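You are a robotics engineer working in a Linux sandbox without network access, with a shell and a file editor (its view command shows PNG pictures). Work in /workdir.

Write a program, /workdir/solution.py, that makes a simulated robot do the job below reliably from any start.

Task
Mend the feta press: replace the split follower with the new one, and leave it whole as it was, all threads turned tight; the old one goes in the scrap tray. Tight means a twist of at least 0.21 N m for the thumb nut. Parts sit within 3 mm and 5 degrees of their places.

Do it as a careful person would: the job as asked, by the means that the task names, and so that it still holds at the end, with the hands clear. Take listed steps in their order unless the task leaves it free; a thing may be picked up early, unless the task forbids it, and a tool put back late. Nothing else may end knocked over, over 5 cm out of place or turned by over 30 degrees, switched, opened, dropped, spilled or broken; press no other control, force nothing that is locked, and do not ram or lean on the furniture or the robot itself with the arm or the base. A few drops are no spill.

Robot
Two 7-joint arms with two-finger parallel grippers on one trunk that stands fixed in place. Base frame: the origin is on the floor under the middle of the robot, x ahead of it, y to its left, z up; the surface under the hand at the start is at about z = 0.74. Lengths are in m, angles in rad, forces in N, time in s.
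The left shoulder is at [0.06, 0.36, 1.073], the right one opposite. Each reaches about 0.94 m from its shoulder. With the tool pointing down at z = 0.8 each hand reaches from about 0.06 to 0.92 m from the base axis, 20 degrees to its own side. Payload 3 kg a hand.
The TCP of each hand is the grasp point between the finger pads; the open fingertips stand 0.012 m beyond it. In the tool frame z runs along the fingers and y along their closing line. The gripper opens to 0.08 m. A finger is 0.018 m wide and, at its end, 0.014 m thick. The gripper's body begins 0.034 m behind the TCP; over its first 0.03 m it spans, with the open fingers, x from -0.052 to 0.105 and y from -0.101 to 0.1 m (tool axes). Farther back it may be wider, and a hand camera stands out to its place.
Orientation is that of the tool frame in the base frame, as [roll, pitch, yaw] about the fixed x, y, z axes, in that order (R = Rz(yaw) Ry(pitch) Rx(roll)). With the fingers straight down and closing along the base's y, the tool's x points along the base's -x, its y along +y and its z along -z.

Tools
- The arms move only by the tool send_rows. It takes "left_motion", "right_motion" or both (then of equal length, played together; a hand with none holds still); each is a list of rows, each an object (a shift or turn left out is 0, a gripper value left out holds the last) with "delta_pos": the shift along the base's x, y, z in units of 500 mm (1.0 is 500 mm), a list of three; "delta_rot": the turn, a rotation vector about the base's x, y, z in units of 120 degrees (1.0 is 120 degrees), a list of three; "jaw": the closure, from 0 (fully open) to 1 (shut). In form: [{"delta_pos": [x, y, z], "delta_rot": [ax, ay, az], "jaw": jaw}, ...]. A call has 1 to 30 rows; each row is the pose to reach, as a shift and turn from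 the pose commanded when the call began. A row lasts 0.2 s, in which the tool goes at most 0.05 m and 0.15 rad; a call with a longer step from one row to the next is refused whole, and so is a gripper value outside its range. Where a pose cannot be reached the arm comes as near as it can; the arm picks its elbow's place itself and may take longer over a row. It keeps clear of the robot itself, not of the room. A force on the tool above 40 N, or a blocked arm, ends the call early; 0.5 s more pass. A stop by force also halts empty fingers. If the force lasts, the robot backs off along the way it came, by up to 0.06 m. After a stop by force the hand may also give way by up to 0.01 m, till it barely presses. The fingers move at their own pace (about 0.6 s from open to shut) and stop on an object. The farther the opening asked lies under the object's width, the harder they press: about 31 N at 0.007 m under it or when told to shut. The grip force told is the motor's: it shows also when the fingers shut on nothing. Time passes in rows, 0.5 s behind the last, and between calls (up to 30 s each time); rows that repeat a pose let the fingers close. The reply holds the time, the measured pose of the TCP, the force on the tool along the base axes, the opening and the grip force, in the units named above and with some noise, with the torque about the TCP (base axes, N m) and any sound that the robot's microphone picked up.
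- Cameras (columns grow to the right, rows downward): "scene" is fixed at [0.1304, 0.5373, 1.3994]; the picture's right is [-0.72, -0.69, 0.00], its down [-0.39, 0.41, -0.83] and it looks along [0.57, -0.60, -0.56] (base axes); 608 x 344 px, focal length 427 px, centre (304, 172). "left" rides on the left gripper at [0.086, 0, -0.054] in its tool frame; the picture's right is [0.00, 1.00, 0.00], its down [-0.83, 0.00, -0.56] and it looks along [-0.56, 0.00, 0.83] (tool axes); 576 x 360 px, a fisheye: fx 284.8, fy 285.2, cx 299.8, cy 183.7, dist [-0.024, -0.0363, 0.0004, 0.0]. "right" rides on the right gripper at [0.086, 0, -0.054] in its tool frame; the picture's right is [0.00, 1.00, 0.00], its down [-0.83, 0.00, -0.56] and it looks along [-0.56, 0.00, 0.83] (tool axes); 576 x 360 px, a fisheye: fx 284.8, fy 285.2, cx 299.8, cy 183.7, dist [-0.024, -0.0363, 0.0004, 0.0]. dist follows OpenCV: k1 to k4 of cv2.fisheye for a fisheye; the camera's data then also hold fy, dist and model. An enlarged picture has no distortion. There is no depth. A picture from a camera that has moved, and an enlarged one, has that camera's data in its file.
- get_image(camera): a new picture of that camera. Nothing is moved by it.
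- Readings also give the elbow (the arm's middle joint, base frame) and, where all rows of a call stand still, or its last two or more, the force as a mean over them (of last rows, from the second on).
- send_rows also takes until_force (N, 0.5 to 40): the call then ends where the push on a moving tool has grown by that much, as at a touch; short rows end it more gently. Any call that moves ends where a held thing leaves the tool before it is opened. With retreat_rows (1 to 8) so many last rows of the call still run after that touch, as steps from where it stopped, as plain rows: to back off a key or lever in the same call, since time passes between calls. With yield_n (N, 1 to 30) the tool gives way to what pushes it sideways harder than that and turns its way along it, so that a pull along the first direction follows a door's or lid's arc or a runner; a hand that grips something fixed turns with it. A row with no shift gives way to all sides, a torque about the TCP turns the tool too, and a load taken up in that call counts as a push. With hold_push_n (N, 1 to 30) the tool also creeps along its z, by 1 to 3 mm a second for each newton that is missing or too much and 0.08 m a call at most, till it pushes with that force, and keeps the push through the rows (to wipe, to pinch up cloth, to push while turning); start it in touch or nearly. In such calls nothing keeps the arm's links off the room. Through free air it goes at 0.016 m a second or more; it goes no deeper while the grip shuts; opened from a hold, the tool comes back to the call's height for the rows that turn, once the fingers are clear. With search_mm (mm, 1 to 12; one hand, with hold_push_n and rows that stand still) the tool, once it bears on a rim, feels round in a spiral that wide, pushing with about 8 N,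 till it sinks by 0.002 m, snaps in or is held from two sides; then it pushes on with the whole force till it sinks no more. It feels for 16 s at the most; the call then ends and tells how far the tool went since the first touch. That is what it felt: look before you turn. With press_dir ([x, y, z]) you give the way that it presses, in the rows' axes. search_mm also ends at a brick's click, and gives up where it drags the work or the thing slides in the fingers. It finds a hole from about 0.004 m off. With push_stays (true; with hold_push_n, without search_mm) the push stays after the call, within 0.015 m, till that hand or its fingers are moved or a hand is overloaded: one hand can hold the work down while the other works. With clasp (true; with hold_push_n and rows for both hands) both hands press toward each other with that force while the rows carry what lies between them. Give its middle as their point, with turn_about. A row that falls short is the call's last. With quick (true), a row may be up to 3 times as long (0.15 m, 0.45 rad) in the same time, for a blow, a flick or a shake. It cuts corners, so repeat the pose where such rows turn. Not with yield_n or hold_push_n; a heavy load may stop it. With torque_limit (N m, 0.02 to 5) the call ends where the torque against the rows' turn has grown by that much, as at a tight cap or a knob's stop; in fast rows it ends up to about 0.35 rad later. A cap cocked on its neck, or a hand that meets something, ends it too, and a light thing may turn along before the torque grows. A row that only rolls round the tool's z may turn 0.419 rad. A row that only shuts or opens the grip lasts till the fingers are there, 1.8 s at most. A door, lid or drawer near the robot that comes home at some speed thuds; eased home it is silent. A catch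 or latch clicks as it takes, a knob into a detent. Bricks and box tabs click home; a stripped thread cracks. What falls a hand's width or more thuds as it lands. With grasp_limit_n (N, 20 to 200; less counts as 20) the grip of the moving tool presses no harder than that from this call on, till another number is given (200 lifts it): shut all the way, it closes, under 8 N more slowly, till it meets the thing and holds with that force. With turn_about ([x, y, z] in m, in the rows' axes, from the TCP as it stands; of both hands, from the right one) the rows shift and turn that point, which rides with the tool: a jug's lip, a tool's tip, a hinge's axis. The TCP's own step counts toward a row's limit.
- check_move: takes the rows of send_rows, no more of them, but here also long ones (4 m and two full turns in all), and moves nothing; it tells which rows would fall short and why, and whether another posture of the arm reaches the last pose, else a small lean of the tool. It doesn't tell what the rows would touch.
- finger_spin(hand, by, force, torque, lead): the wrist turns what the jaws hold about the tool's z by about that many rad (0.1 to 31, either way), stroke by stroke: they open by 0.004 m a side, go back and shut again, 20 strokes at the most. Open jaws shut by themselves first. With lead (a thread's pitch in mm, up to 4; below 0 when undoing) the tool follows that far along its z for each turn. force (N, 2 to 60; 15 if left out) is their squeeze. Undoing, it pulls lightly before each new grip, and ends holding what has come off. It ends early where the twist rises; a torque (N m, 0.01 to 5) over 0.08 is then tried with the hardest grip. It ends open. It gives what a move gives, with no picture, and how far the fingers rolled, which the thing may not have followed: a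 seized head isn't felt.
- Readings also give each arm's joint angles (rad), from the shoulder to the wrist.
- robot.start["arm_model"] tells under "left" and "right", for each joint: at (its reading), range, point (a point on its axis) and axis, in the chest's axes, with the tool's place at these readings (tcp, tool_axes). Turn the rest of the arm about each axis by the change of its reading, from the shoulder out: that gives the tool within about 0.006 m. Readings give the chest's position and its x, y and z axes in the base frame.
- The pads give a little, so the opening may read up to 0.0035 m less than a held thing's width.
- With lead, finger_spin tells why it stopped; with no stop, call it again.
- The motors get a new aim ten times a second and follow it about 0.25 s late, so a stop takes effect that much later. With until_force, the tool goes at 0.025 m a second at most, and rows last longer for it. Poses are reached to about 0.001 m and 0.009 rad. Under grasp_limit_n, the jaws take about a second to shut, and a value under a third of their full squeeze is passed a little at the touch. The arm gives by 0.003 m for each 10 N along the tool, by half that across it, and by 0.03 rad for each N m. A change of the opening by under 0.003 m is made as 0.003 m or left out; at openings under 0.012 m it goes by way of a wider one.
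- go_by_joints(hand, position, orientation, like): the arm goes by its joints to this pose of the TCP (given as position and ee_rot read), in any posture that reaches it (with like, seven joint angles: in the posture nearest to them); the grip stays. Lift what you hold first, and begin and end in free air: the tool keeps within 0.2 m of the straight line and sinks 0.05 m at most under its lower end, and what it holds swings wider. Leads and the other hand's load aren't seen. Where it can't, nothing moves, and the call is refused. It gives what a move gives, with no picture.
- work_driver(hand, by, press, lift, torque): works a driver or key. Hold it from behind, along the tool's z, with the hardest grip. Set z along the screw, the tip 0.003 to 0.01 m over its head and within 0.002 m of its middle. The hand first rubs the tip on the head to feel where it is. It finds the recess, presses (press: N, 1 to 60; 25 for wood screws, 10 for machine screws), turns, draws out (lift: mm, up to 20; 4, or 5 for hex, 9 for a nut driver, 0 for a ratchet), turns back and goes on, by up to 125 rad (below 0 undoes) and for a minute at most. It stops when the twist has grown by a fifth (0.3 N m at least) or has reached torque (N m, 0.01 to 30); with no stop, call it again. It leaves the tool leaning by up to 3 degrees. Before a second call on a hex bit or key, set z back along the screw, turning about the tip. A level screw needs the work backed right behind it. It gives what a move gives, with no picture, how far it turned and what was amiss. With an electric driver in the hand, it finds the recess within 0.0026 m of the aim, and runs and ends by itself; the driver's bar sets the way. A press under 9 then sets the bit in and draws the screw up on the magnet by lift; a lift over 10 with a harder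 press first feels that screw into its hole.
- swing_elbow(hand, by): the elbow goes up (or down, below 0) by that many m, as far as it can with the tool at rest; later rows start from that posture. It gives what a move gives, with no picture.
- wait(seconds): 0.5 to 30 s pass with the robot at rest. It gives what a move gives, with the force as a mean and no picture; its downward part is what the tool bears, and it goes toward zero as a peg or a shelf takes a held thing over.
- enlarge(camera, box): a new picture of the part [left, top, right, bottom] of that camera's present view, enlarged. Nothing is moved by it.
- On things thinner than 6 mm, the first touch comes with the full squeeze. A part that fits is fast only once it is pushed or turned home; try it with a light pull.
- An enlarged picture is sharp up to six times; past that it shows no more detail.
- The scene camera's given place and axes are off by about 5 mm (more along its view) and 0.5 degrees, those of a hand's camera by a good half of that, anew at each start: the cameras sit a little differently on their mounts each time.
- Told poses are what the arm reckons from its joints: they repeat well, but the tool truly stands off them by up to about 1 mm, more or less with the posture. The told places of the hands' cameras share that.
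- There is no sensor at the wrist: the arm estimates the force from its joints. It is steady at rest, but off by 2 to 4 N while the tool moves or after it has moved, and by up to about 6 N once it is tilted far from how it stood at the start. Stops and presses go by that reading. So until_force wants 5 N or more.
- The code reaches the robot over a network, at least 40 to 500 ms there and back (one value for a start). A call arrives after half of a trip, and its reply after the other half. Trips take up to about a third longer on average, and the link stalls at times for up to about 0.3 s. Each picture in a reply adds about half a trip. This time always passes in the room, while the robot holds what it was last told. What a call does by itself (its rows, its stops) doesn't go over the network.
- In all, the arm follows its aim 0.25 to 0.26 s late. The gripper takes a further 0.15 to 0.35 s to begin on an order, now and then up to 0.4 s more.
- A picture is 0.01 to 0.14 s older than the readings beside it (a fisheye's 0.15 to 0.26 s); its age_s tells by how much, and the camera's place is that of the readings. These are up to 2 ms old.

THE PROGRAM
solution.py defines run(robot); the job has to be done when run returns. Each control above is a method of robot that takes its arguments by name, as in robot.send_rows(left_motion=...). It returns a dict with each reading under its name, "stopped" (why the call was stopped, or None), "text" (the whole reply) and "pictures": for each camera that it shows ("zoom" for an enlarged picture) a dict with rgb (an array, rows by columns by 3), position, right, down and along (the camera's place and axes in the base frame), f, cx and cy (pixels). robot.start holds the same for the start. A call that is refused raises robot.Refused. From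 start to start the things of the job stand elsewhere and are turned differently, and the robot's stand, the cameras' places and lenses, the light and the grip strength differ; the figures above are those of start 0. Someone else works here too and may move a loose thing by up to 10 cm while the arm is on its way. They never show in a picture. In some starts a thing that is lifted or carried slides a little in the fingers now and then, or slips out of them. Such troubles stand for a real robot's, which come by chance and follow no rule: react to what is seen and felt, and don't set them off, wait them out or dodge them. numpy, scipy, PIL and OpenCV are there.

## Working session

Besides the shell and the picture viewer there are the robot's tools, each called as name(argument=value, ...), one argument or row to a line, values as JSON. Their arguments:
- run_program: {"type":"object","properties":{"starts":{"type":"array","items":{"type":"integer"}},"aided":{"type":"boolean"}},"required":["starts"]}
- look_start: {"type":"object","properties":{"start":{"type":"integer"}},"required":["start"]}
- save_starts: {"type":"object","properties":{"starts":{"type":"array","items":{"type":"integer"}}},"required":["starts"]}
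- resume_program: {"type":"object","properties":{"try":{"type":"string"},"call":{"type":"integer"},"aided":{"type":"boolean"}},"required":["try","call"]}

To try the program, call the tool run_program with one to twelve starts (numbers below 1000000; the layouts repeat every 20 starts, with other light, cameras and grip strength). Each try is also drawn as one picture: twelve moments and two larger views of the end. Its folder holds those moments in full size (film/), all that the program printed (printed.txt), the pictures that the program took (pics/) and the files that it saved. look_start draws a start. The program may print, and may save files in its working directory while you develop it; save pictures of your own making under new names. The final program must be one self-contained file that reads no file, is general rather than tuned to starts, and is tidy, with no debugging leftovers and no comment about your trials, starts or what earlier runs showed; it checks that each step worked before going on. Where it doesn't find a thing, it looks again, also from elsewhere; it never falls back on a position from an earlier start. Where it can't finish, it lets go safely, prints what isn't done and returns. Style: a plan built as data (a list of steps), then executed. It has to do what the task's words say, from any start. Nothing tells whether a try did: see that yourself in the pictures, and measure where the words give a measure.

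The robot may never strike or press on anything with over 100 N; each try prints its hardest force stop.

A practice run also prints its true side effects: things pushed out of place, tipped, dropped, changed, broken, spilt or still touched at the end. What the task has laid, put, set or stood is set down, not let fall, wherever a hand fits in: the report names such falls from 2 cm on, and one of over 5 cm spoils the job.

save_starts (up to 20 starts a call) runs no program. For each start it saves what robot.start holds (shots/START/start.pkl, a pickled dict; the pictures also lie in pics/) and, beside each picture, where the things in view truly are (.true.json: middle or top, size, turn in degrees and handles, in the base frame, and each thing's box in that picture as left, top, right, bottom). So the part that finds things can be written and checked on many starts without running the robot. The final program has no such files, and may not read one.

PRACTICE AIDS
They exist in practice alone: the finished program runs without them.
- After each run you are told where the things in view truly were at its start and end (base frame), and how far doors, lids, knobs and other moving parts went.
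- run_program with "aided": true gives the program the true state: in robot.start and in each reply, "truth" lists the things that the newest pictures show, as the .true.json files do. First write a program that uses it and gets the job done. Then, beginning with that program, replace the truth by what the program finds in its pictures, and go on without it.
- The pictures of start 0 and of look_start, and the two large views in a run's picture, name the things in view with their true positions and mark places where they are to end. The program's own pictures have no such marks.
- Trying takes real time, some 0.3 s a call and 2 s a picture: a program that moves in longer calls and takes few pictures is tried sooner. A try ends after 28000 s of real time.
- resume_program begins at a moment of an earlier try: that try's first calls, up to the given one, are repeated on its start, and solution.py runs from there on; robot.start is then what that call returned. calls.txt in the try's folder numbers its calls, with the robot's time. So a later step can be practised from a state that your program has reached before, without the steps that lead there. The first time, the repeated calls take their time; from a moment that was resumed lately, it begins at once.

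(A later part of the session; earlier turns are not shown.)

run_program(
  starts=[146,147,148,149,150,151,152,153,154,156,157,158],
  aided=true,
)

```text
start 146: the program ran to its end; ended at 1371 s after 754 calls; force stops 0; side effects: none; picture: runs/026_start146/film.png
truly, at the start (base frame, m): press base middle [0.607, 0.071, 0.828], turned -92.0 degrees; cheese hoop middle [0.607, 0.071, 0.799], turned -92.0 degrees; new follower middle [0.546, -0.175, 0.794], turned -69.0 degrees; crossbar middle [0.607, 0.071, 0.867], turned -92.0 degrees; nylon spacer middle [0.61, 0.146, 0.885], turned -92.0 degrees; nylon spacer middle [0.604, -0.004, 0.885], turned -92.0 degrees; thumb nut middle [0.61, 0.146, 0.903], turned -92.0 degrees; thumb nut middle [0.604, -0.004, 0.903], turned -92.0 degrees; split follower middle [0.607, 0.071, 0.814], turned -92.0 degrees; feta scrap top [0.631, 0.261, 0.753], turned -89.0 degrees; scrap tray middle [0.631, 0.261, 0.761], turned -89.0 degrees; press leaflet middle [0.852, 0.015, 0.873], turned -90.0 degrees
truly, at the end (base frame, m): press base middle [0.606, 0.066, 0.828], turned -97.0 degrees; cheese hoop middle [0.606, 0.065, 0.799], turned -98.0 degrees; new follower middle [0.606, 0.065, 0.814], turned -30.0 degrees; crossbar middle [0.606, 0.066, 0.867], turned -97.0 degrees; nylon spacer middle [0.616, 0.14, 0.885], turned -97.0 degrees; nylon spacer middle [0.597, -0.009, 0.885], turned -114.0 degrees; thumb nut middle [0.418, 0.315, 0.748], turned 157.0 degrees; thumb nut middle [0.597, -0.009, 0.903], turned -15.0 degrees; split follower middle [0.63, 0.26, 0.798], turned -124.0 degrees; feta scrap top [0.631, 0.261, 0.753], turned -89.0 degrees; red t-shirt middle [0.668, -0.515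, 0.772], its own corners (two of the hem, then the upper outer ends) [[0.589, -0.52, 0.741], [0.661, -0.511, 0.741], [0.718, -0.614, 0.741], [0.613, -0.439, 0.741]], the middle of its top edge [0.752, -0.538, 0.745], 20% lying open; scrap tray middle [0.631, 0.261, 0.761], turned -89.0 degrees
DROP right spacer [506.0, -48.0, 959.0]
Trouble: the right spacer has slipped from the right hand
DROP crossbar [600.0, 67.0, 960.0]
Trouble: the crossbar has slipped from the left hand
Trouble: the fingers did not get round the crossbar
DROP split follower [604.0, 68.0, 906.0]
Trouble: the split follower has slipped from the left hand
nudge [-0.2, -1.9] [-0.1, -1.5]
Not done: screw on the left thumb nut; tighten the left thumb nut; tighten the right thumb nut; take the hands away.

start 147: the program ran to its end; ended at 1359 s after 586 calls; force stops 0; side effects: none; picture: runs/026_start147/film.png
truly, at the start (base frame, m): press base middle [0.604, -0.049, 0.828], turned -70.0 degrees; cheese hoop middle [0.604, -0.049, 0.799], turned -70.0 degrees; new follower middle [0.56, -0.232, 0.794], turned 1.0 degrees; crossbar middle [0.604, -0.049, 0.867], turned -70.0 degrees; nylon spacer middle [0.578, 0.021, 0.885], turned -70.0 degrees; nylon spacer middle [0.629, -0.12, 0.885], turned -70.0 degrees; thumb nut middle [0.578, 0.021, 0.903], turned -70.0 degrees; thumb nut middle [0.629, -0.12, 0.903], turned -70.0 degrees; split follower middle [0.604, -0.049, 0.814], turned -70.0 degrees; feta scrap top [0.635, 0.218, 0.753], turned -89.0 degrees; scrap tray middle [0.635, 0.218, 0.761], turned -89.0 degrees
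truly, at the end (base frame, m): press base middle [0.604, -0.053, 0.828], turned -71.0 degrees; cheese hoop middle [0.603, -0.053, 0.799], turned -71.0 degrees; new follower middle [0.56, -0.232, 0.794], turned 1.0 degrees; crossbar middle [0.409, -0.052, 0.748], turned 89.0 degrees; nylon spacer middle [0.415, 0.109, 0.75], turned -158.0 degrees; nylon spacer middle [0.41, -0.207, 0.75], turned 15.0 degrees; thumb nut middle [0.412, 0.193, 0.748], turned -22.0 degrees; thumb nut middle [0.404, -0.288, 0.748], turned -23.0 degrees; split follower middle [0.634, 0.217, 0.798], turned 103.0 degrees; feta scrap top [0.635, 0.218, 0.753], turned -89.0 degrees; red t-shirt middle [0.668, -0.515, 0.772], its own corners (two of the hem, then the upper outer ends) [[0.589, -0.52, 0.741], [0.661, -0.511, 0.741], [0.718, -0.614, 0.741], [0.613, -0.439, 0.741]], the middle of its top edge [0.752, -0.538, 0.745], 20% lying open; scrap tray middle [0.635, 0.218, 0.761], turned -89.0 degrees
DROP right spacer [605.0, -130.0, 959.0]
Trouble: the right spacer has slipped from the right hand
Trouble: the fingers did not get round the right spacer
DROP left spacer [558.0, 29.0, 959.0]
Trouble: the left spacer has slipped from the left hand
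Trouble: the left spacer is not yet seen to stand upright
DROP crossbar [560.0, -52.0, 960.0]
Trouble: the crossbar has slipped from the right hand
DROP split follower [616.0, 3.0, 1021.0]
Trouble: the split follower has slipped from the left hand
Trouble: the split follower is not yet seen to stand upright
Not done: put the new follower in the hoop; centre the follower and the hoop on the base; put the crossbar back; put the left spacer back; put the right spacer back; screw on the right thumb nut; screw on the left thumb nut; tighten the left thumb nut; tighten the right thumb nut; take the hands away.

start 148: the program ran to its end; ended at 1650 s after 687 calls; force stops 1, the hardest at 40 N; side effects: none; picture: runs/026_start148/film.png
truly, at the start (base frame, m): press base middle [0.604, -0.053, 0.828], turned -86.0 degrees; cheese hoop middle [0.604, -0.053, 0.799], turned -86.0 degrees; new follower middle [0.577, -0.258, 0.794], turned -172.0 degrees; crossbar middle [0.604, -0.053, 0.867], turned -86.0 degrees; nylon spacer middle [0.598, 0.022, 0.885], turned -86.0 degrees; nylon spacer middle [0.61, -0.127, 0.885], turned -86.0 degrees; thumb nut middle [0.598, 0.022, 0.903], turned -86.0 degrees; thumb nut middle [0.61, -0.127, 0.903], turned -86.0 degrees; split follower middle [0.604, -0.053, 0.814], turned -86.0 degrees; feta scrap top [0.617, 0.236, 0.753], turned -87.0 degrees; scrap tray middle [0.617, 0.236, 0.761], turned -87.0 degrees; press board middle [0.589, -0.02, 0.744], turned -87.0 degrees
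truly, at the end (base frame, m): press base middle [0.598, -0.055, 0.828], turned -89.0 degrees; cheese hoop middle [0.598, -0.055, 0.799], turned -89.0 degrees; new follower middle [0.578, -0.26, 0.794], turned -173.0 degrees; crossbar middle [0.598, -0.055, 0.867], turned -89.0 degrees; nylon spacer middle [0.597, 0.019, 0.885], turned -98.0 degrees; nylon spacer middle [0.572, -0.202, 0.759], turned 93.0 degrees; thumb nut middle [0.385, 0.17, 0.748], turned 67.0 degrees; thumb nut middle [0.423, -0.307, 0.748], turned 112.0 degrees; split follower middle [0.598, -0.055, 0.814], turned -89.0 degrees; feta scrap top [0.617, 0.236, 0.753], turned -87.0 degrees; red t-shirt middle [0.668, -0.565, 0.772], its own corners (two of the hem, then the upper outer ends) [[0.589, -0.57, 0.741], [0.661, -0.561, 0.741], [0.718, -0.664, 0.741], [0.613, -0.489, 0.741]], the middle of its top edge [0.752, -0.588, 0.745], 20% lying open; scrap tray middle [0.617, 0.236, 0.761], turned -87.0 degrees
DROP right nut [583.0, -146.0, 957.0]
Trouble: the right nut has slipped from the right hand
DROP right spacer [574.0, -145.0, 958.0]
Trouble: the right spacer has slipped from the right hand
Trouble: the fingers did not get round the right spacer
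Trouble: the right spacer was not found
Trouble: the fingers did not get round the right spacer
Trouble: the right spacer was not found
Trouble: given up
Trouble: given up
Trouble: given up
Trouble: given up
Trouble: given up
Trouble: given up
Trouble: given up
Trouble: given up
Not done: take off the right spacer; take off the left spacer; take off the crossbar; put the split follower in the scrap tray; put the new follower in the hoop; centre the follower and the hoop on the base; put the crossbar back; put the left spacer back; put the right spacer back; screw on the right thumb nut; screw on the left thumb nut; tighten the left thumb nut; tighten the right thumb nut; take the hands away.

start 149: the program ran to its end; ended at 1354 s after 951 calls; force stops 0; side effects: none; picture: runs/026_start149/film.png
truly, at the start (base frame, m): press base middle [0.62, -0.02, 0.828], turned -85.0 degrees; cheese hoop middle [0.62, -0.02, 0.799], turned -85.0 degrees; new follower middle [0.625, -0.217, 0.794], turned 161.0 degrees; crossbar middle [0.62, -0.02, 0.867], turned -85.0 degrees; nylon spacer middle [0.614, 0.054, 0.885], turned -85.0 degrees; nylon spacer middle [0.627, -0.095, 0.885], turned -85.0 degrees; thumb nut middle [0.614, 0.054, 0.903], turned -85.0 degrees; thumb nut middle [0.627, -0.095, 0.903], turned -85.0 degrees; split follower middle [0.62, -0.02, 0.814], turned -85.0 degrees; feta scrap top [0.683, 0.239, 0.753], turned -91.0 degrees; scrap tray middle [0.683, 0.239, 0.761], turned -91.0 degrees; press board middle [0.638, -0.015, 0.744], turned -91.0 degrees; press leaflet middle [0.894, -0.107, 0.873], turned -90.0 degrees
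truly, at the end (base frame, m): press base middle [0.619, -0.022, 0.828], turned -86.0 degrees; cheese hoop middle [0.619, -0.022, 0.799], turned -85.0 degrees; new follower middle [0.619, -0.021, 0.814], turned 97.0 degrees; crossbar middle [0.62, -0.021, 0.867], turned -85.0 degrees; nylon spacer middle [0.613, 0.053, 0.884], turned -23.0 degrees; nylon spacer middle [0.626, -0.096, 0.885], turned 23.0 degrees; thumb nut middle [0.614, 0.053, 0.902], turned 35.0 degrees; thumb nut middle [0.625, -0.097, 0.903], turned 170.0 degrees; split follower middle [0.681, 0.239, 0.798], turned -52.0 degrees; feta scrap top [0.683, 0.239, 0.753], turned -91.0 degrees; red t-shirt middle [0.718, -0.565, 0.772], its own corners (two of the hem, then the upper outer ends) [[0.639, -0.57, 0.741], [0.711, -0.561, 0.741], [0.768, -0.664, 0.741], [0.663, -0.489, 0.741]], the middle of its top edge [0.802, -0.588, 0.745], 20% lying open
DROP left nut [615.0, 55.0, 936.0]
Trouble: the left nut has slipped from the left hand
DROP right spacer [553.0, -128.0, 959.0]
Trouble: the right spacer has slipped from the right hand
DROP left spacer [533.0, 105.0, 958.0]
Trouble: the left spacer has slipped from the left hand
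DROP new follower [627.0, -216.0, 877.0]
Trouble: the new follower has slipped from the right hand
wring 0.05
wring -0.18
wring 0.00
wring 0.44
wring 0.67
Not done: tighten the right thumb nut; take the hands away.

start 150: the program ran to its end; ended at 661 s after 388 calls; force stops 1, the hardest at 40 N; side effects: none; picture: runs/026_start150/film.png
truly, at the start (base frame, m): press base middle [0.604, -0.075, 0.828], turned -87.0 degrees; cheese hoop middle [0.604, -0.075, 0.799], turned -87.0 degrees; new follower middle [0.615, -0.262, 0.794], turned 102.0 degrees; crossbar middle [0.604, -0.075, 0.867], turned -87.0 degrees; nylon spacer middle [0.6, 0.0, 0.885], turned -87.0 degrees; nylon spacer middle [0.608, -0.15, 0.885], turned -87.0 degrees; thumb nut middle [0.6, 0.0, 0.903], turned -87.0 degrees; thumb nut middle [0.608, -0.15, 0.903], turned -87.0 degrees; split follower middle [0.604, -0.075, 0.814], turned -87.0 degrees; feta scrap top [0.629, 0.18, 0.753], turned -91.0 degrees; scrap tray middle [0.629, 0.18, 0.761], turned -91.0 degrees
truly, at the end (base frame, m): press base middle [0.602, -0.074, 0.828], turned -87.0 degrees; cheese hoop middle [0.603, -0.074, 0.799], turned -87.0 degrees; new follower middle [0.617, -0.263, 0.794], turned 102.0 degrees; crossbar middle [0.603, -0.074, 0.867], turned -87.0 degrees; nylon spacer middle [0.598, 0.001, 0.885], turned -72.0 degrees; nylon spacer middle [0.607, -0.149, 0.885], turned -86.0 degrees; thumb nut middle [0.4, 0.167, 0.748], turned -113.0 degrees; thumb nut middle [0.435, -0.377, 0.755], turned -91.0 degrees; split follower middle [0.602, -0.074, 0.814], turned -87.0 degrees; feta scrap top [0.629, 0.18, 0.753], turned -91.0 degrees; red t-shirt middle [0.668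, -0.566, 0.772], its own corners (two of the hem, then the upper outer ends) [[0.589, -0.57, 0.741], [0.661, -0.562, 0.741], [0.717, -0.664, 0.741], [0.613, -0.489, 0.741]], the middle of its top edge [0.752, -0.588, 0.745], 20% lying open
DROP left nut [597.0, 2.0, 930.0]
Trouble: the left nut has slipped from the right hand
Trouble: the left nut was not found
DROP right nut [568.0, -178.0, 957.0]
Trouble: the right nut has slipped from the right hand
Trouble: the right hand was stopped: the hand fell short of its aim
Trouble: it found no way there; nothing moved
Trouble: it found no way there; nothing moved
Trouble: it found no way there; nothing moved
Trouble: it found no way there; nothing moved
Trouble: it found no way there; nothing moved
Trouble: it found no way there; nothing moved
Trouble: it found no way there; nothing moved
Trouble: it found no way there; nothing moved
Trouble: it found no way there; nothing moved
Trouble: it found no way there; nothing moved
Trouble: it found no way there; nothing moved
Not done: unscrew the right thumb nut; take off the right spacer; take off the left spacer; take off the crossbar; put the split follower in the scrap tray; put the new follower in the hoop; centre the follower and the hoop on the base; put the crossbar back; put the left spacer back; put the right spacer back; screw on the right thumb nut; screw on the left thumb nut; tighten the left thumb nut; tighten the right thumb nut; take the hands away.

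start 151: the program ran to its end; ended at 1527 s after 670 calls; force stops 0; side effects: none; picture: runs/026_start151/film.png
truly, at the start (base frame, m): press base middle [0.603, -0.047, 0.828], turned -103.0 degrees; cheese hoop middle [0.603, -0.047, 0.799], turned -103.0 degrees; new follower middle [0.567, -0.235, 0.794], turned -79.0 degrees; crossbar middle [0.603, -0.047, 0.867], turned -103.0 degrees; nylon spacer middle [0.619, 0.026, 0.885], turned -103.0 degrees; nylon spacer middle [0.586, -0.12, 0.885], turned -103.0 degrees; thumb nut middle [0.619, 0.026, 0.903], turned -103.0 degrees; thumb nut middle [0.586, -0.12, 0.903], turned -103.0 degrees; split follower middle [0.603, -0.047, 0.814], turned -103.0 degrees; feta scrap top [0.621, 0.198, 0.753], turned -90.0 degrees; scrap tray middle [0.621, 0.198, 0.761], turned -90.0 degrees; press leaflet middle [0.838, -0.206, 0.873], turned -91.0 degrees
truly, at the end (base frame, m): press base middle [0.601, -0.048, 0.828], turned -104.0 degrees; cheese hoop middle [0.601, -0.047, 0.799], turned -104.0 degrees; new follower middle [0.567, -0.235, 0.794], turned -79.0 degrees; crossbar middle [0.433, -0.034, 0.756], turned 97.0 degrees; nylon spacer middle [0.414, 0.11, 0.75], turned 67.0 degrees; nylon spacer middle [0.409, -0.209, 0.75], turned -112.0 degrees; thumb nut middle [0.402, 0.191, 0.748], turned 68.0 degrees; thumb nut middle [0.406, -0.289, 0.748], turned 85.0 degrees; split follower middle [0.601, -0.048, 0.814], turned -104.0 degrees; feta scrap top [0.621, 0.198, 0.753], turned -90.0 degrees; red t-shirt middle [0.668, -0.615, 0.772], its own corners (two of the hem, then the upper outer ends) [[0.589, -0.62, 0.741], [0.661, -0.611, 0.741], [0.718, -0.714, 0.741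], [0.613, -0.539, 0.741]], the middle of its top edge [0.752, -0.638, 0.745], 20% lying open; scrap tray middle [0.621, 0.198, 0.761], turned -90.0 degrees
DROP right nut [520.0, -180.0, 957.0]
Trouble: the right nut has slipped from the right hand
DROP right spacer [468.0, -178.0, 959.0]
Trouble: the right spacer has slipped from the right hand
DROP left spacer [614.0, 28.0, 958.0]
Trouble: the left spacer has slipped from the left hand
Trouble: the left spacer was not found
Trouble: the left spacer is not yet seen to stand upright
DROP crossbar [521.0, -47.0, 960.0]
Trouble: the crossbar has slipped from the right hand
Trouble: the crossbar is not yet seen to stand upright
Trouble: the fingers did not get round the crossbar
Trouble: the fingers did not get round the crossbar
Trouble: the fingers did not get round the crossbar
Trouble: given up
Trouble: given up
Trouble: given up
Trouble: given up
Trouble: given up
Trouble: given up
Trouble: given up
Trouble: given up
Not done: take off the crossbar; put the split follower in the scrap tray; put the new follower in the hoop; centre the follower and the hoop on the base; put the crossbar back; put the left spacer back; put the right spacer back; screw on the right thumb nut; screw on the left thumb nut; tighten the left thumb nut; tighten the right thumb nut; take the hands away.

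start 152: the program ran to its end; ended at 1553 s after 769 calls; force stops 0; side effects: feta bar was dropped, not set down; feta follower was dropped, not set down; feta split was dropped, not set down; picture: runs/026_start152/film.png
truly, at the start (base frame, m): press base middle [0.604, 0.161, 0.828], turned -83.0 degrees; cheese hoop middle [0.604, 0.161, 0.799], turned -83.0 degrees; new follower middle [0.659, -0.058, 0.794], turned -10.0 degrees; crossbar middle [0.604, 0.161, 0.867], turned -83.0 degrees; nylon spacer middle [0.595, 0.236, 0.885], turned -83.0 degrees; nylon spacer middle [0.613, 0.087, 0.885], turned -83.0 degrees; thumb nut middle [0.595, 0.236, 0.903], turned -83.0 degrees; thumb nut middle [0.613, 0.087, 0.903], turned -83.0 degrees; split follower middle [0.604, 0.161, 0.814], turned -83.0 degrees; feta scrap top [0.591, 0.347, 0.753], turned -85.0 degrees; scrap tray middle [0.591, 0.347, 0.761], turned -85.0 degrees
truly, at the end (base frame, m): press base middle [0.605, 0.161, 0.828], turned -82.0 degrees; cheese hoop middle [0.323, 0.593, 0.77], turned 17.0 degrees; new follower middle [0.347, -0.173, 0.785], turned -1.0 degrees; crossbar middle [0.377, 0.131, 0.748], turned -87.0 degrees; nylon spacer middle [0.373, 0.268, 0.75], turned -69.0 degrees; nylon spacer middle [0.39, -0.011, 0.75], turned -80.0 degrees; thumb nut middle [0.356, 0.507, 0.748], turned 113.0 degrees; thumb nut middle [0.39, -0.091, 0.748], turned -12.0 degrees; split follower middle [0.589, 0.347, 0.798], turned 4.0 degrees; feta scrap top [0.591, 0.347, 0.753], turned -85.0 degrees; scrap tray middle [0.591, 0.347, 0.761], turned -85.0 degrees; red t-shirt middle [0.668, -0.466, 0.772], its own corners (two of the hem, then the upper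 outer ends) [[0.589, -0.47, 0.741], [0.661, -0.462, 0.741], [0.717, -0.564, 0.741], [0.613, -0.389, 0.741]], the middle of its top edge [0.752, -0.488, 0.745], 20% lying open
DROP crossbar [521.0, 149.0, 960.0]
Trouble: the crossbar has slipped from the left hand
Trouble: the fingers did not get round the crossbar
DROP split follower [608.0, 172.0, 1021.0]
Trouble: the split follower has slipped from the left hand
DROP new follower [659.0, -13.0, 1021.0]
Trouble: the new follower has slipped from the left hand
Trouble: the new follower does not sit in its place
Trouble: the new follower does not sit in its place
Trouble: the new follower does not sit in its place
Not done: put the new follower in the hoop; centre the follower and the hoop on the base; put the crossbar back; put the left spacer back; put the right spacer back; screw on the right thumb nut; screw on the left thumb nut; tighten the left thumb nut; tighten the right thumb nut; take the hands away.

start 153: the program ran to its end; ended at 1350 s after 837 calls; force stops 0; side effects: none; picture: runs/026_start153/film.png
truly, at the start (base frame, m): press base middle [0.575, 0.132, 0.828], turned -89.0 degrees; cheese hoop middle [0.575, 0.132, 0.799], turned -89.0 degrees; new follower middle [0.595, -0.115, 0.794], turned 36.0 degrees; crossbar middle [0.575, 0.132, 0.867], turned -89.0 degrees; nylon spacer middle [0.573, 0.207, 0.885], turned -89.0 degrees; nylon spacer middle [0.577, 0.057, 0.885], turned -89.0 degrees; thumb nut middle [0.573, 0.207, 0.903], turned -89.0 degrees; thumb nut middle [0.577, 0.057, 0.903], turned -89.0 degrees; split follower middle [0.575, 0.132, 0.814], turned -89.0 degrees; feta scrap top [0.635, 0.356, 0.753], turned -90.0 degrees; press board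 middle [0.594, 0.101, 0.744], turned -90.0 degrees; scrap tray middle [0.635, 0.356, 0.761], turned -90.0 degrees
truly, at the end (base frame, m): press base middle [0.572, 0.13, 0.828], turned -90.0 degrees; cheese hoop middle [0.572, 0.13, 0.799], turned -91.0 degrees; new follower middle [0.571, 0.131, 0.814], turned -162.0 degrees; crossbar middle [0.571, 0.13, 0.867], turned -91.0 degrees; nylon spacer middle [0.573, 0.204, 0.885], turned 55.0 degrees; nylon spacer middle [0.571, 0.054, 0.885], turned -98.0 degrees; thumb nut middle [0.572, 0.205, 0.905], turned -63.0 degrees; thumb nut middle [0.571, 0.055, 0.903], turned 31.0 degrees; split follower middle [0.634, 0.355, 0.798], turned -48.0 degrees; feta scrap top [0.635, 0.356, 0.753], turned -90.0 degrees; red t-shirt middle [0.668, -0.466, 0.772], its own corners (two of the hem, then the upper outer ends) [[0.589, -0.47, 0.741], [0.661, -0.462, 0.741], [0.717, -0.564, 0.741], [0.613, -0.389, 0.741]], the middle of its top edge [0.752, -0.488, 0.745], 20% lying open; scrap tray middle [0.635, 0.356, 0.761], turned -90.0 degrees
DROP left nut [572.0, 208.0, 943.0]
Trouble: the left nut has slipped from the left hand
DROP right nut [576.0, 57.0, 957.0]
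Trouble: the right nut has slipped from the left hand
DROP right spacer [533.0, 35.0, 959.0]
Trouble: the right spacer has slipped from the left hand
DROP left spacer [521.0, 236.0, 959.0]
Trouble: the left spacer has slipped from the left hand
Trouble: the left spacer is not yet seen to stand upright
DROP new follower [610.0, 92.0, 1020.0]
Trouble: the new follower has slipped from the left hand
Trouble: the new follower is not yet seen to stand upright
DROP right nut [404.0, -106.0, 873.0]
Trouble: the right nut has slipped from the left hand
Not done: tighten the left thumb nut; tighten the right thumb nut; take the hands away.

start 154: the program ran to its end; ended at 1322 s after 721 calls; force stops 0; side effects: feta nut was dropped, not set down; feta bar was dropped, not set down; feta nut was dropped, not set down; picture: runs/026_start154/film.png
truly, at the start (base frame, m): press base middle [0.61, 0.01, 0.828], turned -99.0 degrees; cheese hoop middle [0.61, 0.01, 0.799], turned -99.0 degrees; new follower middle [0.545, -0.248, 0.794], turned 81.0 degrees; crossbar middle [0.61, 0.01, 0.867], turned -99.0 degrees; nylon spacer middle [0.621, 0.084, 0.885], turned -99.0 degrees; nylon spacer middle [0.599, -0.064, 0.885], turned -99.0 degrees; thumb nut middle [0.621, 0.084, 0.903], turned -99.0 degrees; thumb nut middle [0.599, -0.064, 0.903], turned -99.0 degrees; split follower middle [0.61, 0.01, 0.814], turned -99.0 degrees; feta scrap top [0.629, 0.208, 0.753], turned -89.0 degrees; press board middle [0.595, -0.048, 0.744], turned -89.0 degrees; scrap tray middle [0.629, 0.208, 0.761], turned -89.0 degrees; press leaflet middle [0.861, -0.028, 0.873], turned -90.0 degrees
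truly, at the end (base frame, m): press base middle [0.607, 0.009, 0.828], turned -101.0 degrees; cheese hoop middle [0.606, 0.01, 0.799], turned -101.0 degrees; new follower middle [0.606, 0.009, 0.814], turned 115.0 degrees; crossbar middle [0.607, 0.009, 0.867], turned -101.0 degrees; nylon spacer middle [0.621, 0.083, 0.885], turned -24.0 degrees; nylon spacer middle [0.593, -0.064, 0.885], turned -113.0 degrees; thumb nut middle [0.62, 0.083, 0.904], turned -169.0 degrees; thumb nut middle [0.593, -0.065, 0.904], turned -77.0 degrees; split follower middle [0.63, 0.207, 0.798], turned -112.0 degrees; feta scrap top [0.629, 0.208, 0.753], turned -89.0 degrees; red t-shirt middle [0.668, -0.516, 0.772], its own corners (two of the hem, then the upper outer ends) [[0.589, -0.52, 0.741], [0.661, -0.512, 0.741], [0.717, -0.614, 0.741], [0.613, -0.439, 0.741]], the middle of its top edge [0.752, -0.538, 0.745], 20% lying open; scrap tray middle [0.629, 0.208, 0.761], turned -89.0 degrees
DROP left nut [496.0, 185.0, 957.0]
Trouble: the left nut has slipped from the left hand
DROP right nut [583.0, -74.0, 957.0]
Trouble: the right nut has slipped from the right hand
Trouble: the right nut is not yet seen to stand upright
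DROP crossbar [456.0, 11.0, 960.0]
Trouble: the crossbar has slipped from the left hand
Not done: tighten the left thumb nut; tighten the right thumb nut; take the hands away.

start 156: the program ran to its end; ended at 1309 s after 687 calls; force stops 0; side effects: none; picture: runs/026_start156/film.png
truly, at the start (base frame, m): press base middle [0.605, -0.05, 0.828], turned -105.0 degrees; cheese hoop middle [0.605, -0.05, 0.799], turned -105.0 degrees; new follower middle [0.582, -0.31, 0.794], turned -162.0 degrees; crossbar middle [0.605, -0.05, 0.867], turned -105.0 degrees; nylon spacer middle [0.624, 0.023, 0.885], turned -105.0 degrees; nylon spacer middle [0.586, -0.122, 0.885], turned -105.0 degrees; thumb nut middle [0.624, 0.023, 0.903], turned -105.0 degrees; thumb nut middle [0.586, -0.122, 0.903], turned -105.0 degrees; split follower middle [0.605, -0.05, 0.814], turned -105.0 degrees; feta scrap top [0.622, 0.195, 0.753], turned -88.0 degrees; scrap tray middle [0.622, 0.195, 0.761], turned -88.0 degrees
truly, at the end (base frame, m): press base middle [0.605, -0.05, 0.828], turned -103.0 degrees; cheese hoop middle [0.605, -0.049, 0.799], turned -103.0 degrees; new follower middle [0.604, -0.05, 0.814], turned -133.0 degrees; crossbar middle [0.606, -0.049, 0.867], turned -103.0 degrees; nylon spacer middle [0.622, 0.024, 0.885], turned -102.0 degrees; nylon spacer middle [0.589, -0.122, 0.885], turned -118.0 degrees; thumb nut middle [0.622, 0.023, 0.904], turned -41.0 degrees; thumb nut middle [0.588, -0.123, 0.903], turned -58.0 degrees; split follower middle [0.621, 0.196, 0.798], turned -133.0 degrees; feta scrap top [0.622, 0.195, 0.753], turned -88.0 degrees; red t-shirt middle [0.668, -0.566, 0.772], its own corners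 (two of the hem, then the upper outer ends) [[0.589, -0.57, 0.741], [0.661, -0.562, 0.741], [0.717, -0.664, 0.741], [0.613, -0.489, 0.741]], the middle of its top edge [0.752, -0.588, 0.745], 20% lying open; scrap tray middle [0.622, 0.195, 0.761], turned -88.0 degrees
DROP right nut [492.0, -222.0, 957.0]
Trouble: the right nut has slipped from the right hand
DROP right spacer [476.0, -187.0, 958.0]
Trouble: the right spacer has slipped from the right hand
DROP new follower [583.0, -310.0, 912.0]
Trouble: the new follower has slipped from the right hand
DROP left nut [392.0, 177.0, 957.0]
Trouble: the left nut has slipped from the left hand
Not done: tighten the left thumb nut; tighten the right thumb nut; take the hands away.

start 157: the program ran to its end; ended at 1379 s after 884 calls; force stops 0; side effects: none; picture: runs/026_start157/film.png
truly, at the start (base frame, m): press base middle [0.612, 0.076, 0.828], turned -104.0 degrees; cheese hoop middle [0.612, 0.076, 0.799], turned -104.0 degrees; new follower middle [0.554, -0.118, 0.794], turned -146.0 degrees; crossbar middle [0.612, 0.076, 0.867], turned -104.0 degrees; nylon spacer middle [0.63, 0.149, 0.885], turned -104.0 degrees; nylon spacer middle [0.593, 0.004, 0.885], turned -104.0 degrees; thumb nut middle [0.63, 0.149, 0.903], turned -104.0 degrees; thumb nut middle [0.593, 0.004, 0.903], turned -104.0 degrees; split follower middle [0.612, 0.076, 0.814], turned -104.0 degrees; feta scrap top [0.629, 0.296, 0.753], turned -89.0 degrees; press board middle [0.594, 0.041, 0.744], turned -89.0 degrees; press leaflet middle [0.854, 0.058, 0.873], turned -89.0 degrees; scrap tray middle [0.629, 0.296, 0.761], turned -89.0 degrees
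truly, at the end (base frame, m): press base middle [0.614, 0.074, 0.828], turned -101.0 degrees; cheese hoop middle [0.614, 0.075, 0.799], turned -100.0 degrees; new follower middle [0.614, 0.074, 0.814], turned 177.0 degrees; crossbar middle [0.614, 0.074, 0.867], turned -100.0 degrees; nylon spacer middle [0.627, 0.148, 0.884], turned 173.0 degrees; nylon spacer middle [0.601, 0.0, 0.885], turned -99.0 degrees; thumb nut middle [0.628, 0.148, 0.902], turned -100.0 degrees; thumb nut middle [0.6, 0.0, 0.903], turned -133.0 degrees; split follower middle [0.627, 0.296, 0.798], turned -131.0 degrees; feta scrap top [0.629, 0.296, 0.753], turned -89.0 degrees; red t-shirt middle [0.668, -0.465, 0.772], its own corners (two of the hem, then the upper outer ends) [[0.589, -0.47, 0.741], [0.661, -0.461, 0.741], [0.718, -0.564, 0.741], [0.613, -0.389, 0.741]], the middle of its top edge [0.752, -0.488, 0.745], 20% lying open; scrap tray middle [0.629, 0.296, 0.761], turned -89.0 degrees
DROP left spacer [525.0, 189.0, 959.0]
Trouble: the left spacer has slipped from the left hand
DROP crossbar [614.0, 72.0, 925.0]
Trouble: the crossbar has slipped from the left hand
DROP new follower [583.0, -60.0, 1020.0]
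Trouble: the new follower has slipped from the left hand
Trouble: the right nut has slipped from the right hand
Trouble: the right nut has slipped from the right hand
wring 0.03
wring 0.01
wring 0.49
wring 0.52
Not done: tighten the right thumb nut; take the hands away.

start 158: the program ran to its end; ended at 1368 s after 711 calls; force stops 0; side effects: feta follower was dropped, not set down; feta bar was dropped, not set down; picture: runs/026_start158/film.png
truly, at the start (base frame, m): press base middle [0.63, 0.034, 0.828], turned -114.0 degrees; cheese hoop middle [0.63, 0.034, 0.799], turned -114.0 degrees; new follower middle [0.65, -0.252, 0.794], turned -14.0 degrees; crossbar middle [0.63, 0.034, 0.867], turned -114.0 degrees; nylon spacer middle [0.66, 0.103, 0.885], turned -114.0 degrees; nylon spacer middle [0.6, -0.034, 0.885], turned -114.0 degrees; thumb nut middle [0.66, 0.103, 0.903], turned -114.0 degrees; thumb nut middle [0.6, -0.034, 0.903], turned -114.0 degrees; split follower middle [0.63, 0.034, 0.814], turned -114.0 degrees; feta scrap top [0.681, 0.246, 0.753], turned -91.0 degrees; press board middle [0.638, -0.008, 0.744], turned -91.0 degrees; scrap tray middle [0.681, 0.246, 0.761], turned -91.0 degrees
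truly, at the end (base frame, m): press base middle [0.629, 0.031, 0.828], turned -114.0 degrees; cheese hoop middle [0.628, 0.032, 0.799], turned -114.0 degrees; new follower middle [0.628, 0.031, 0.814], turned 38.0 degrees; crossbar middle [0.628, 0.03, 0.867], turned -114.0 degrees; nylon spacer middle [0.659, 0.099, 0.885], turned -157.0 degrees; nylon spacer middle [0.46, -0.124, 0.75], turned 172.0 degrees; thumb nut middle [0.464, 0.28, 0.748], turned 33.0 degrees; thumb nut middle [0.449, -0.199, 0.748], turned -69.0 degrees; split follower middle [0.68, 0.245, 0.798], turned -131.0 degrees; feta scrap top [0.681, 0.246, 0.753], turned -91.0 degrees; red t-shirt middle [0.718, -0.515, 0.772], its own corners (two of the hem, then the upper outer ends) [[0.639, -0.52, 0.741], [0.711, -0.511, 0.741], [0.768, -0.614, 0.741], [0.663, -0.439, 0.741]], the middle of its top edge [0.802, -0.538, 0.745], 20% lying open; scrap tray middle [0.681, 0.246, 0.761], turned -91.0 degrees
DROP right nut [599.0, -35.0, 929.0]
DROP right spacer [555.0, -64.0, 959.0]
Trouble: the right spacer has slipped from the right hand
DROP left spacer [594.0, 133.0, 960.0]
Trouble: the left spacer has slipped from the left hand
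DROP crossbar [566.0, 34.0, 960.0]
Trouble: the crossbar has slipped from the left hand
DROP split follower [630.0, 33.0, 933.0]
Trouble: the split follower has slipped from the left hand
DROP new follower [665.0, -85.0, 1020.0]
Trouble: the new follower has slipped from the right hand
nudge [-1.1, 1.6] [-0.1, 1.3]
DROP crossbar [456.0, 36.0, 871.0]
Trouble: the crossbar has slipped from the left hand
DROP left spacer [474.0, 195.0, 875.0]
Trouble: the left spacer has slipped from the left hand
Not done: put the right spacer back; screw on the right thumb nut; screw on the left thumb nut; tighten the left thumb nut; tighten the right thumb nut; take the hands away.
```

```bash
cd /workdir; cp final_025.py solution.py; cmp solution.py runs/025_start52/solution.py && echo "restored"; for s in 148 150 151 152; do echo "=== $s"; grep "STEP\|TROUBLE\|DROP\|HEARD\|UNWIND\|STOP" runs/026_start$s/log.txt | cut -c1-210 | grep -v "given up" | uniq | tail -32; done
```

```text
restored
=== 148
 587.7   #290 r n7  [419.9, -308.3, 755.2] y0.00 e [0.0, 0.0, 0.0] F [-0.9, 1.5, 1.6] Tz 0.07 w29.2 j7 0.70 STOP stopped in row 6 (right hand): the force on the tool changed by as much as was asked; the command
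 590.2 STEP take_off right nut
 590.2 STEP take_off right spacer
 623.3 DROP right spacer [573.5, -145.1, 958.4]
 623.3    HEARD ['heard: thud']
 627.0 TROUBLE Trouble('the right spacer has slipped from the right hand') 
 627.0 STEP recover
 726.7   #345 r n10  [569.9, -204.2, 792.3] y1.20 e [0.0, 0.0, 0.0] F [-2.3, 1.2, 0.9] Tz 0.03 w34.2 j7 -0.55 STOP stopped in row 5 (right hand): the force on the tool changed by as much as was asked; the comma
 754.4   #352 r n10  [571.0, -199.8, 774.9] y1.20 e [0.0, 0.0, 0.0] F [-1.7, 0.4, -0.7] Tz 0.03 w34.2 j7 -0.54 STOP stopped in row 9 (right hand): the force on the tool changed by as much as was asked; the comm
 793.9   #359 r n10  [574.3, -207.7, 792.9] y2.21 e [0.0, 0.0, 0.0] F [-0.2, 0.0, 2.0] Tz -0.1 w34.2 j7 -1.55 STOP stopped in row 5 (right hand): the force on the tool passed its limit at 40 N (the readings are
 836.2   #367 r n10  [574.2, -207.1, 803.4] y-0.90 e [0.0, 0.0, 0.0] F [-2.2, 0.7, 0.9] Tz 0.04 w34.2 j7 1.21 STOP stopped in row 3 (right hand): the force on the tool changed by as much as was asked; the comma
 869.5 TROUBLE Trouble('the fingers did not get round the right spacer') 
 869.5 STEP recover
1094.4 TROUBLE Trouble('the right spacer was not found') 
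1094.4 STEP recover
1157.8   #490 r n10  [574.3, -207.6, 792.7] y2.20 e [0.0, 0.0, 0.0] F [-1.1, -0.2, 1.5] Tz -0.03 w33.7 j7 -2.06 STOP stopped in row 5 (right hand): the force on the tool changed by as much as was asked; the com
1194.0   #497 r n10  [571.1, -203.5, 792.3] y2.20 e [0.0, 0.0, 0.0] F [-2.3, 0.0, 0.2] Tz 0.08 w33.7 j7 -2.04 STOP stopped in row 7 (right hand): the force on the tool changed by as much as was asked; the comma
1226.0   #505 r n10  [574.9, -207.7, 804.0] y-0.90 e [0.0, 0.0, 0.0] F [-1.0, 1.2, 0.3] Tz 0.04 w33.7 j7 0.91 STOP stopped in row 3 (right hand): the force on the tool changed by as much as was asked; the comma
1323.2   #525 r n10  [569.8, -203.0, 792.9] y-0.80 e [0.0, 0.0, 0.0] F [-1.9, 1.0, 2.4] Tz -0.06 w34.6 j7 0.87 STOP stopped in row 7 (right hand): the force on the tool changed by as much as was asked; the comm
1356.7   #533 r n10  [574.3, -207.3, 792.4] y2.20 e [0.0, 0.0, 0.0] F [-2.6, 0.3, 1.4] Tz 0.04 w34.4 j7 -1.98 STOP stopped in row 7 (right hand): the force on the tool changed by as much as was asked; the comma
1359.8 TROUBLE Trouble('the fingers did not get round the right spacer') 
1359.8 STEP recover
1612.6 TROUBLE Trouble('the right spacer was not found') 
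1612.6 STEP recover
1625.9 STEP recover
1628.9 STEP recover
1631.8 STEP recover
1634.6 STEP recover
1637.5 STEP recover
1640.4 STEP recover
1643.3 STEP recover
1646.2 STEP give_up
=== 150
    def _u(s,t): _un(s,t); _log(' UNWIND',_r(s.tool.p),s.read('joint angles').tolist())
 632.0 STEP recover
 633.1 TROUBLE Refused('it found no way there; nothing moved') Traceback (most recent call last):
    def _u(s,t): _un(s,t); _log(' UNWIND',_r(s.tool.p),s.read('joint angles').tolist())
 633.1 STEP recover
 634.3 TROUBLE Refused('it found no way there; nothing moved') Traceback (most recent call last):
    def _u(s,t): _un(s,t); _log(' UNWIND',_r(s.tool.p),s.read('joint angles').tolist())
 634.3 STEP recover
 635.5 TROUBLE Refused('it found no way there; nothing moved') Traceback (most recent call last):
    def _u(s,t): _un(s,t); _log(' UNWIND',_r(s.tool.p),s.read('joint angles').tolist())
 635.5 STEP recover
 636.6 TROUBLE Refused('it found no way there; nothing moved') Traceback (most recent call last):
    def _u(s,t): _un(s,t); _log(' UNWIND',_r(s.tool.p),s.read('joint angles').tolist())
 636.6 STEP recover
 637.8 TROUBLE Refused('it found no way there; nothing moved') Traceback (most recent call last):
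    def _u(s,t): _un(s,t); _log(' UNWIND',_r(s.tool.p),s.read('joint angles').tolist())
 637.8 STEP recover
 639.0 TROUBLE Refused('it found no way there; nothing moved') Traceback (most recent call last):
    def _u(s,t): _un(s,t); _log(' UNWIND',_r(s.tool.p),s.read('joint angles').tolist())
 639.0 STEP recover
 640.1 TROUBLE Refused('it found no way there; nothing moved') Traceback (most recent call last):
    def _u(s,t): _un(s,t); _log(' UNWIND',_r(s.tool.p),s.read('joint angles').tolist())
 640.1 STEP recover
 641.3 TROUBLE Refused('it found no way there; nothing moved') Traceback (most recent call last):
    def _u(s,t): _un(s,t); _log(' UNWIND',_r(s.tool.p),s.read('joint angles').tolist())
 641.3 STEP recover
 642.4 TROUBLE Refused('it found no way there; nothing moved') Traceback (most recent call last):
    def _u(s,t): _un(s,t); _log(' UNWIND',_r(s.tool.p),s.read('joint angles').tolist())
 642.4 STEP give_up
 650.7   #384 r n22  [399.0, -308.3, 885.1] y-0.89 e [0.0, 0.0, 0.0] F [-2.3, 0.8, 1.0] Tz 0.13 w29.2 j7 2.07 STOP the hand fell short of its aim
 650.7    HEARD ['heard: thud']
 660.6  UNWIND [419.8, -460.0, 1050.4] [-0.51, -0.532, 0.229, 2.639, 0.138, 1.026, -0.389]
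=== 151
 828.1 TROUBLE Trouble('the left spacer was not found') 
 828.1 STEP recover
 993.5   #467 l n7  [402.5, 101.2, 754.5] y-0.00 e [0.0, 0.0, 0.0] F [-0.2, 1.8, 2.1] Tz 0.23 w19.8 j7 0.91 STOP stopped in row 7 (left hand): the force on the tool changed by as much as was asked; the commande
 996.1 TROUBLE Trouble('the left spacer is not yet seen to stand upright') 
 996.1 STEP recover
1055.3   #495 l n7  [409.4, 109.6, 760.1] y0.01 e [0.0, 0.0, 0.0] F [-0.7, 2.5, 3.0] Tz 0.09 w19.8 j7 0.74 STOP stopped in row 5 (left hand): the force on the tool changed by as much as was asked; the commanded
1058.2 STEP take_off left spacer
1058.2 STEP take_off crossbar
1084.6 DROP crossbar [520.8, -47.4, 960.0]
1084.6    HEARD ['heard: thud']
1088.5 TROUBLE Trouble('the crossbar has slipped from the right hand') 
1088.5 STEP recover
1162.8 TROUBLE Trouble('the crossbar is not yet seen to stand upright') 
1162.8 STEP recover
1208.8   #559 r n9  [423.7, 46.9, 777.0] y-1.45 e [0.0, 0.0, 0.0] F [-2.2, 0.5, 2.7] Tz -0.11 w36.0 j7 0.71 STOP stopped in row 6 (right hand): the force on the tool changed by as much as was asked; the command
1224.6   #565 r n9  [422.6, 46.3, 763.7] y-1.45 e [0.0, 0.0, 0.0] F [-0.9, -0.8, 3.7] Tz -0.12 w36.0 j7 0.93 STOP stopped in row 8 (right hand): the force on the tool changed by as much as was asked; the comman
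1282.0 TROUBLE Trouble('the fingers did not get round the crossbar') 
1282.0 STEP recover
1395.0 TROUBLE Trouble('the fingers did not get round the crossbar') 
1395.0 STEP recover
1495.2   #654 r n9  [422.8, 51.2, 768.7] y1.69 e [0.0, 0.0, 0.0] F [-1.2, 0.1, 3.3] Tz 0.01 w35.5 j7 -2.14 STOP stopped in row 7 (right hand): the force on the tool changed by as much as was asked; the commande
1511.4   #660 r n9  [422.5, 52.7, 761.1] y1.69 e [0.0, 0.0, 0.0] F [-0.7, -1.2, 2.3] Tz -0.04 w35.5 j7 -1.46 STOP stopped in row 8 (right hand): the force on the tool changed by as much as was asked; the comman
1513.3 TROUBLE Trouble('the fingers did not get round the crossbar') 
1513.3 STEP recover
1514.6 STEP recover
1515.8 STEP recover
1517.0 STEP recover
1518.2 STEP recover
1519.5 STEP recover
1520.8 STEP recover
1522.0 STEP recover
1523.2 STEP give_up
=== 152
1108.9   #561 l n20  [600.5, 164.7, 851.2] y-0.60 e [0.0, 0.0, 0.0] F [0.9, -1.7, 1.9] Tz 0.11 w29.4 j7 -0.72 STOP stopped in row 19 (left hand): the force on the tool changed by as much as was asked; the comma
1110.6   #562 l n4  [601.7, 164.0, 846.3] y-0.60 e [0.0, 0.0, 0.0] F [0.2, -1.9, 1.9] Tz 0.02 w29.4 j7 -0.73 STOP stopped in row 4 (left hand): the force on the tool changed by as much as was asked; the command
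1113.2 TROUBLE Trouble('the new follower does not sit in its place') 
1113.2 STEP recover
1174.0   #590 l n7  [345.5, -174.7, 818.5] y-0.00 e [0.0, 0.0, 0.0] F [0.6, -3.2, 3.9] Tz 0.3 w29.4 j7 0.61 STOP stopped in row 7 (left hand): the force on the tool changed by as much as was asked; the commande
1176.4 STEP put_on new follower
1206.3   #611 l n20  [602.5, 164.4, 849.9] y-0.60 e [0.0, 0.0, 0.0] F [1.0, -3.0, 1.7] Tz 0.22 w29.4 j7 -0.71 STOP stopped in row 20 (left hand): the force on the tool changed by as much as was asked; the comma
1207.9   #612 l n4  [602.9, 163.8, 845.7] y-0.60 e [0.0, 0.0, 0.0] F [0.4, -1.0, 1.6] Tz 0.17 w29.4 j7 -0.72 STOP stopped in row 4 (left hand): the force on the tool changed by as much as was asked; the command
1210.5 TROUBLE Trouble('the new follower does not sit in its place') 
1210.5 STEP recover
1305.4   #651 l n7  [348.6, -173.3, 817.5] y-0.00 e [0.0, 0.0, 0.0] F [-0.5, -1.7, 1.2] Tz 0.16 w29.4 j7 0.47 STOP stopped in row 7 (left hand): the force on the tool changed by as much as was asked; the comman
1308.1 STEP put_on new follower
1337.2   #672 l n20  [599.9, 166.1, 851.6] y-0.60 e [0.0, 0.0, 0.0] F [2.9, -0.6, 1.0] Tz 0.22 w29.4 j7 -0.78 STOP stopped in row 18 (left hand): the force on the tool changed by as much as was asked; the comma
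1338.5   #673 l n4  [600.1, 165.5, 851.0] y-0.60 e [0.0, 0.0, 0.0] F [1.0, -1.1, 1.7] Tz 0.07 w29.4 j7 -0.78 STOP stopped in row 3 (left hand): the force on the tool changed by as much as was asked; the command
1352.3   #680 l n20  [599.6, 165.3, 851.1] y-0.60 e [0.0, 0.0, 0.0] F [2.5, -2.3, 1.6] Tz -0.01 w29.4 j7 -0.79 STOP stopped in row 19 (left hand): the force on the tool changed by as much as was asked; the comm
1353.7   #681 l n4  [600.2, 165.1, 850.6] y-0.60 e [0.0, 0.0, 0.0] F [0.9, -0.7, 1.7] Tz 0.11 w29.4 j7 -0.79 STOP stopped in row 4 (left hand): the force on the tool changed by as much as was asked; the command
1367.5   #688 l n20  [601.3, 164.5, 849.8] y-0.60 e [0.0, 0.0, 0.0] F [1.0, -1.4, 0.5] Tz 0.29 w29.4 j7 -0.82 STOP stopped in row 19 (left hand): the force on the tool changed by as much as was asked; the comma
1368.8   #689 l n4  [600.8, 164.9, 850.3] y-0.60 e [0.0, 0.0, 0.0] F [2.2, -0.9, 4.8] Tz 0.14 w29.4 j7 -0.83 STOP stopped in row 3 (left hand): the force on the tool changed by as much as was asked; the command
1382.6   #696 l n20  [600.6, 166.8, 851.3] y-0.60 e [0.0, 0.0, 0.0] F [2.2, -1.9, 1.0] Tz 0.18 w29.4 j7 -0.82 STOP stopped in row 19 (left hand): the force on the tool changed by as much as was asked; the comma
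1383.9   #697 l n4  [600.7, 166.2, 850.7] y-0.60 e [0.0, 0.0, 0.0] F [0.3, -3.8, 1.7] Tz 0.07 w29.4 j7 -0.83 STOP stopped in row 4 (left hand): the force on the tool changed by as much as was asked; the command
1395.8   #702 l n20  [599.4, 165.0, 851.5] y-0.60 e [0.0, 0.0, 0.0] F [3.0, -3.3, 4.0] Tz 0.01 w29.4 j7 -0.85 STOP stopped in row 19 (left hand): the force on the tool changed by as much as was asked; the comma
1397.1   #703 l n4  [599.0, 164.7, 850.8] y-0.60 e [0.0, 0.0, 0.0] F [0.3, -3.1, -1.1] Tz 0.19 w29.4 j7 -0.85 STOP stopped in row 4 (left hand): the force on the tool changed by as much as was asked; the comman
1410.8   #710 l n20  [598.8, 165.3, 851.8] y-0.60 e [0.0, 0.0, 0.0] F [0.4, -0.6, 3.6] Tz 0.28 w29.4 j7 -0.89 STOP stopped in row 18 (left hand): the force on the tool changed by as much as was asked; the comma
1412.1   #711 l n4  [598.5, 164.5, 851.4] y-0.60 e [0.0, 0.0, 0.0] F [0.2, -3.6, 2.6] Tz 0.31 w29.4 j7 -0.89 STOP stopped in row 3 (left hand): the force on the tool changed by as much as was asked; the command
1424.8   #717 l n20  [597.1, 167.4, 852.0] y-0.60 e [0.0, 0.0, 0.0] F [0.2, -2.8, 2.0] Tz 0.21 w29.4 j7 -0.91 STOP stopped in row 19 (left hand): the force on the tool changed by as much as was asked; the comma
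1426.0   #718 l n4  [596.6, 167.9, 851.8] y-0.60 e [0.0, 0.0, 0.0] F [0.2, -2.6, 4.1] Tz 0.29 w29.4 j7 -0.92 STOP stopped in row 3 (left hand): the force on the tool changed by as much as was asked; the command
1441.0   #726 l n20  [601.1, 164.5, 849.9] y-0.60 e [0.0, 0.0, 0.0] F [1.0, -2.4, 3.0] Tz 0.16 w29.4 j7 -0.92 STOP stopped in row 19 (left hand): the force on the tool changed by as much as was asked; the comma
1442.5   #727 l n4  [601.7, 163.6, 846.1] y-0.60 e [0.0, 0.0, 0.0] F [0.4, -2.6, 3.2] Tz 0.08 w29.4 j7 -0.93 STOP stopped in row 4 (left hand): the force on the tool changed by as much as was asked; the command
1445.1 TROUBLE Trouble('the new follower does not sit in its place') 
1445.1 STEP recover
1543.9   #764 l n7  [347.0, -172.8, 816.7] y-0.00 e [0.0, 0.0, 0.0] F [0.2, -1.4, 2.5] Tz 0.12 w29.4 j7 0.43 STOP stopped in row 6 (left hand): the force on the tool changed by as much as was asked; the command
1546.5 STEP give_up
```

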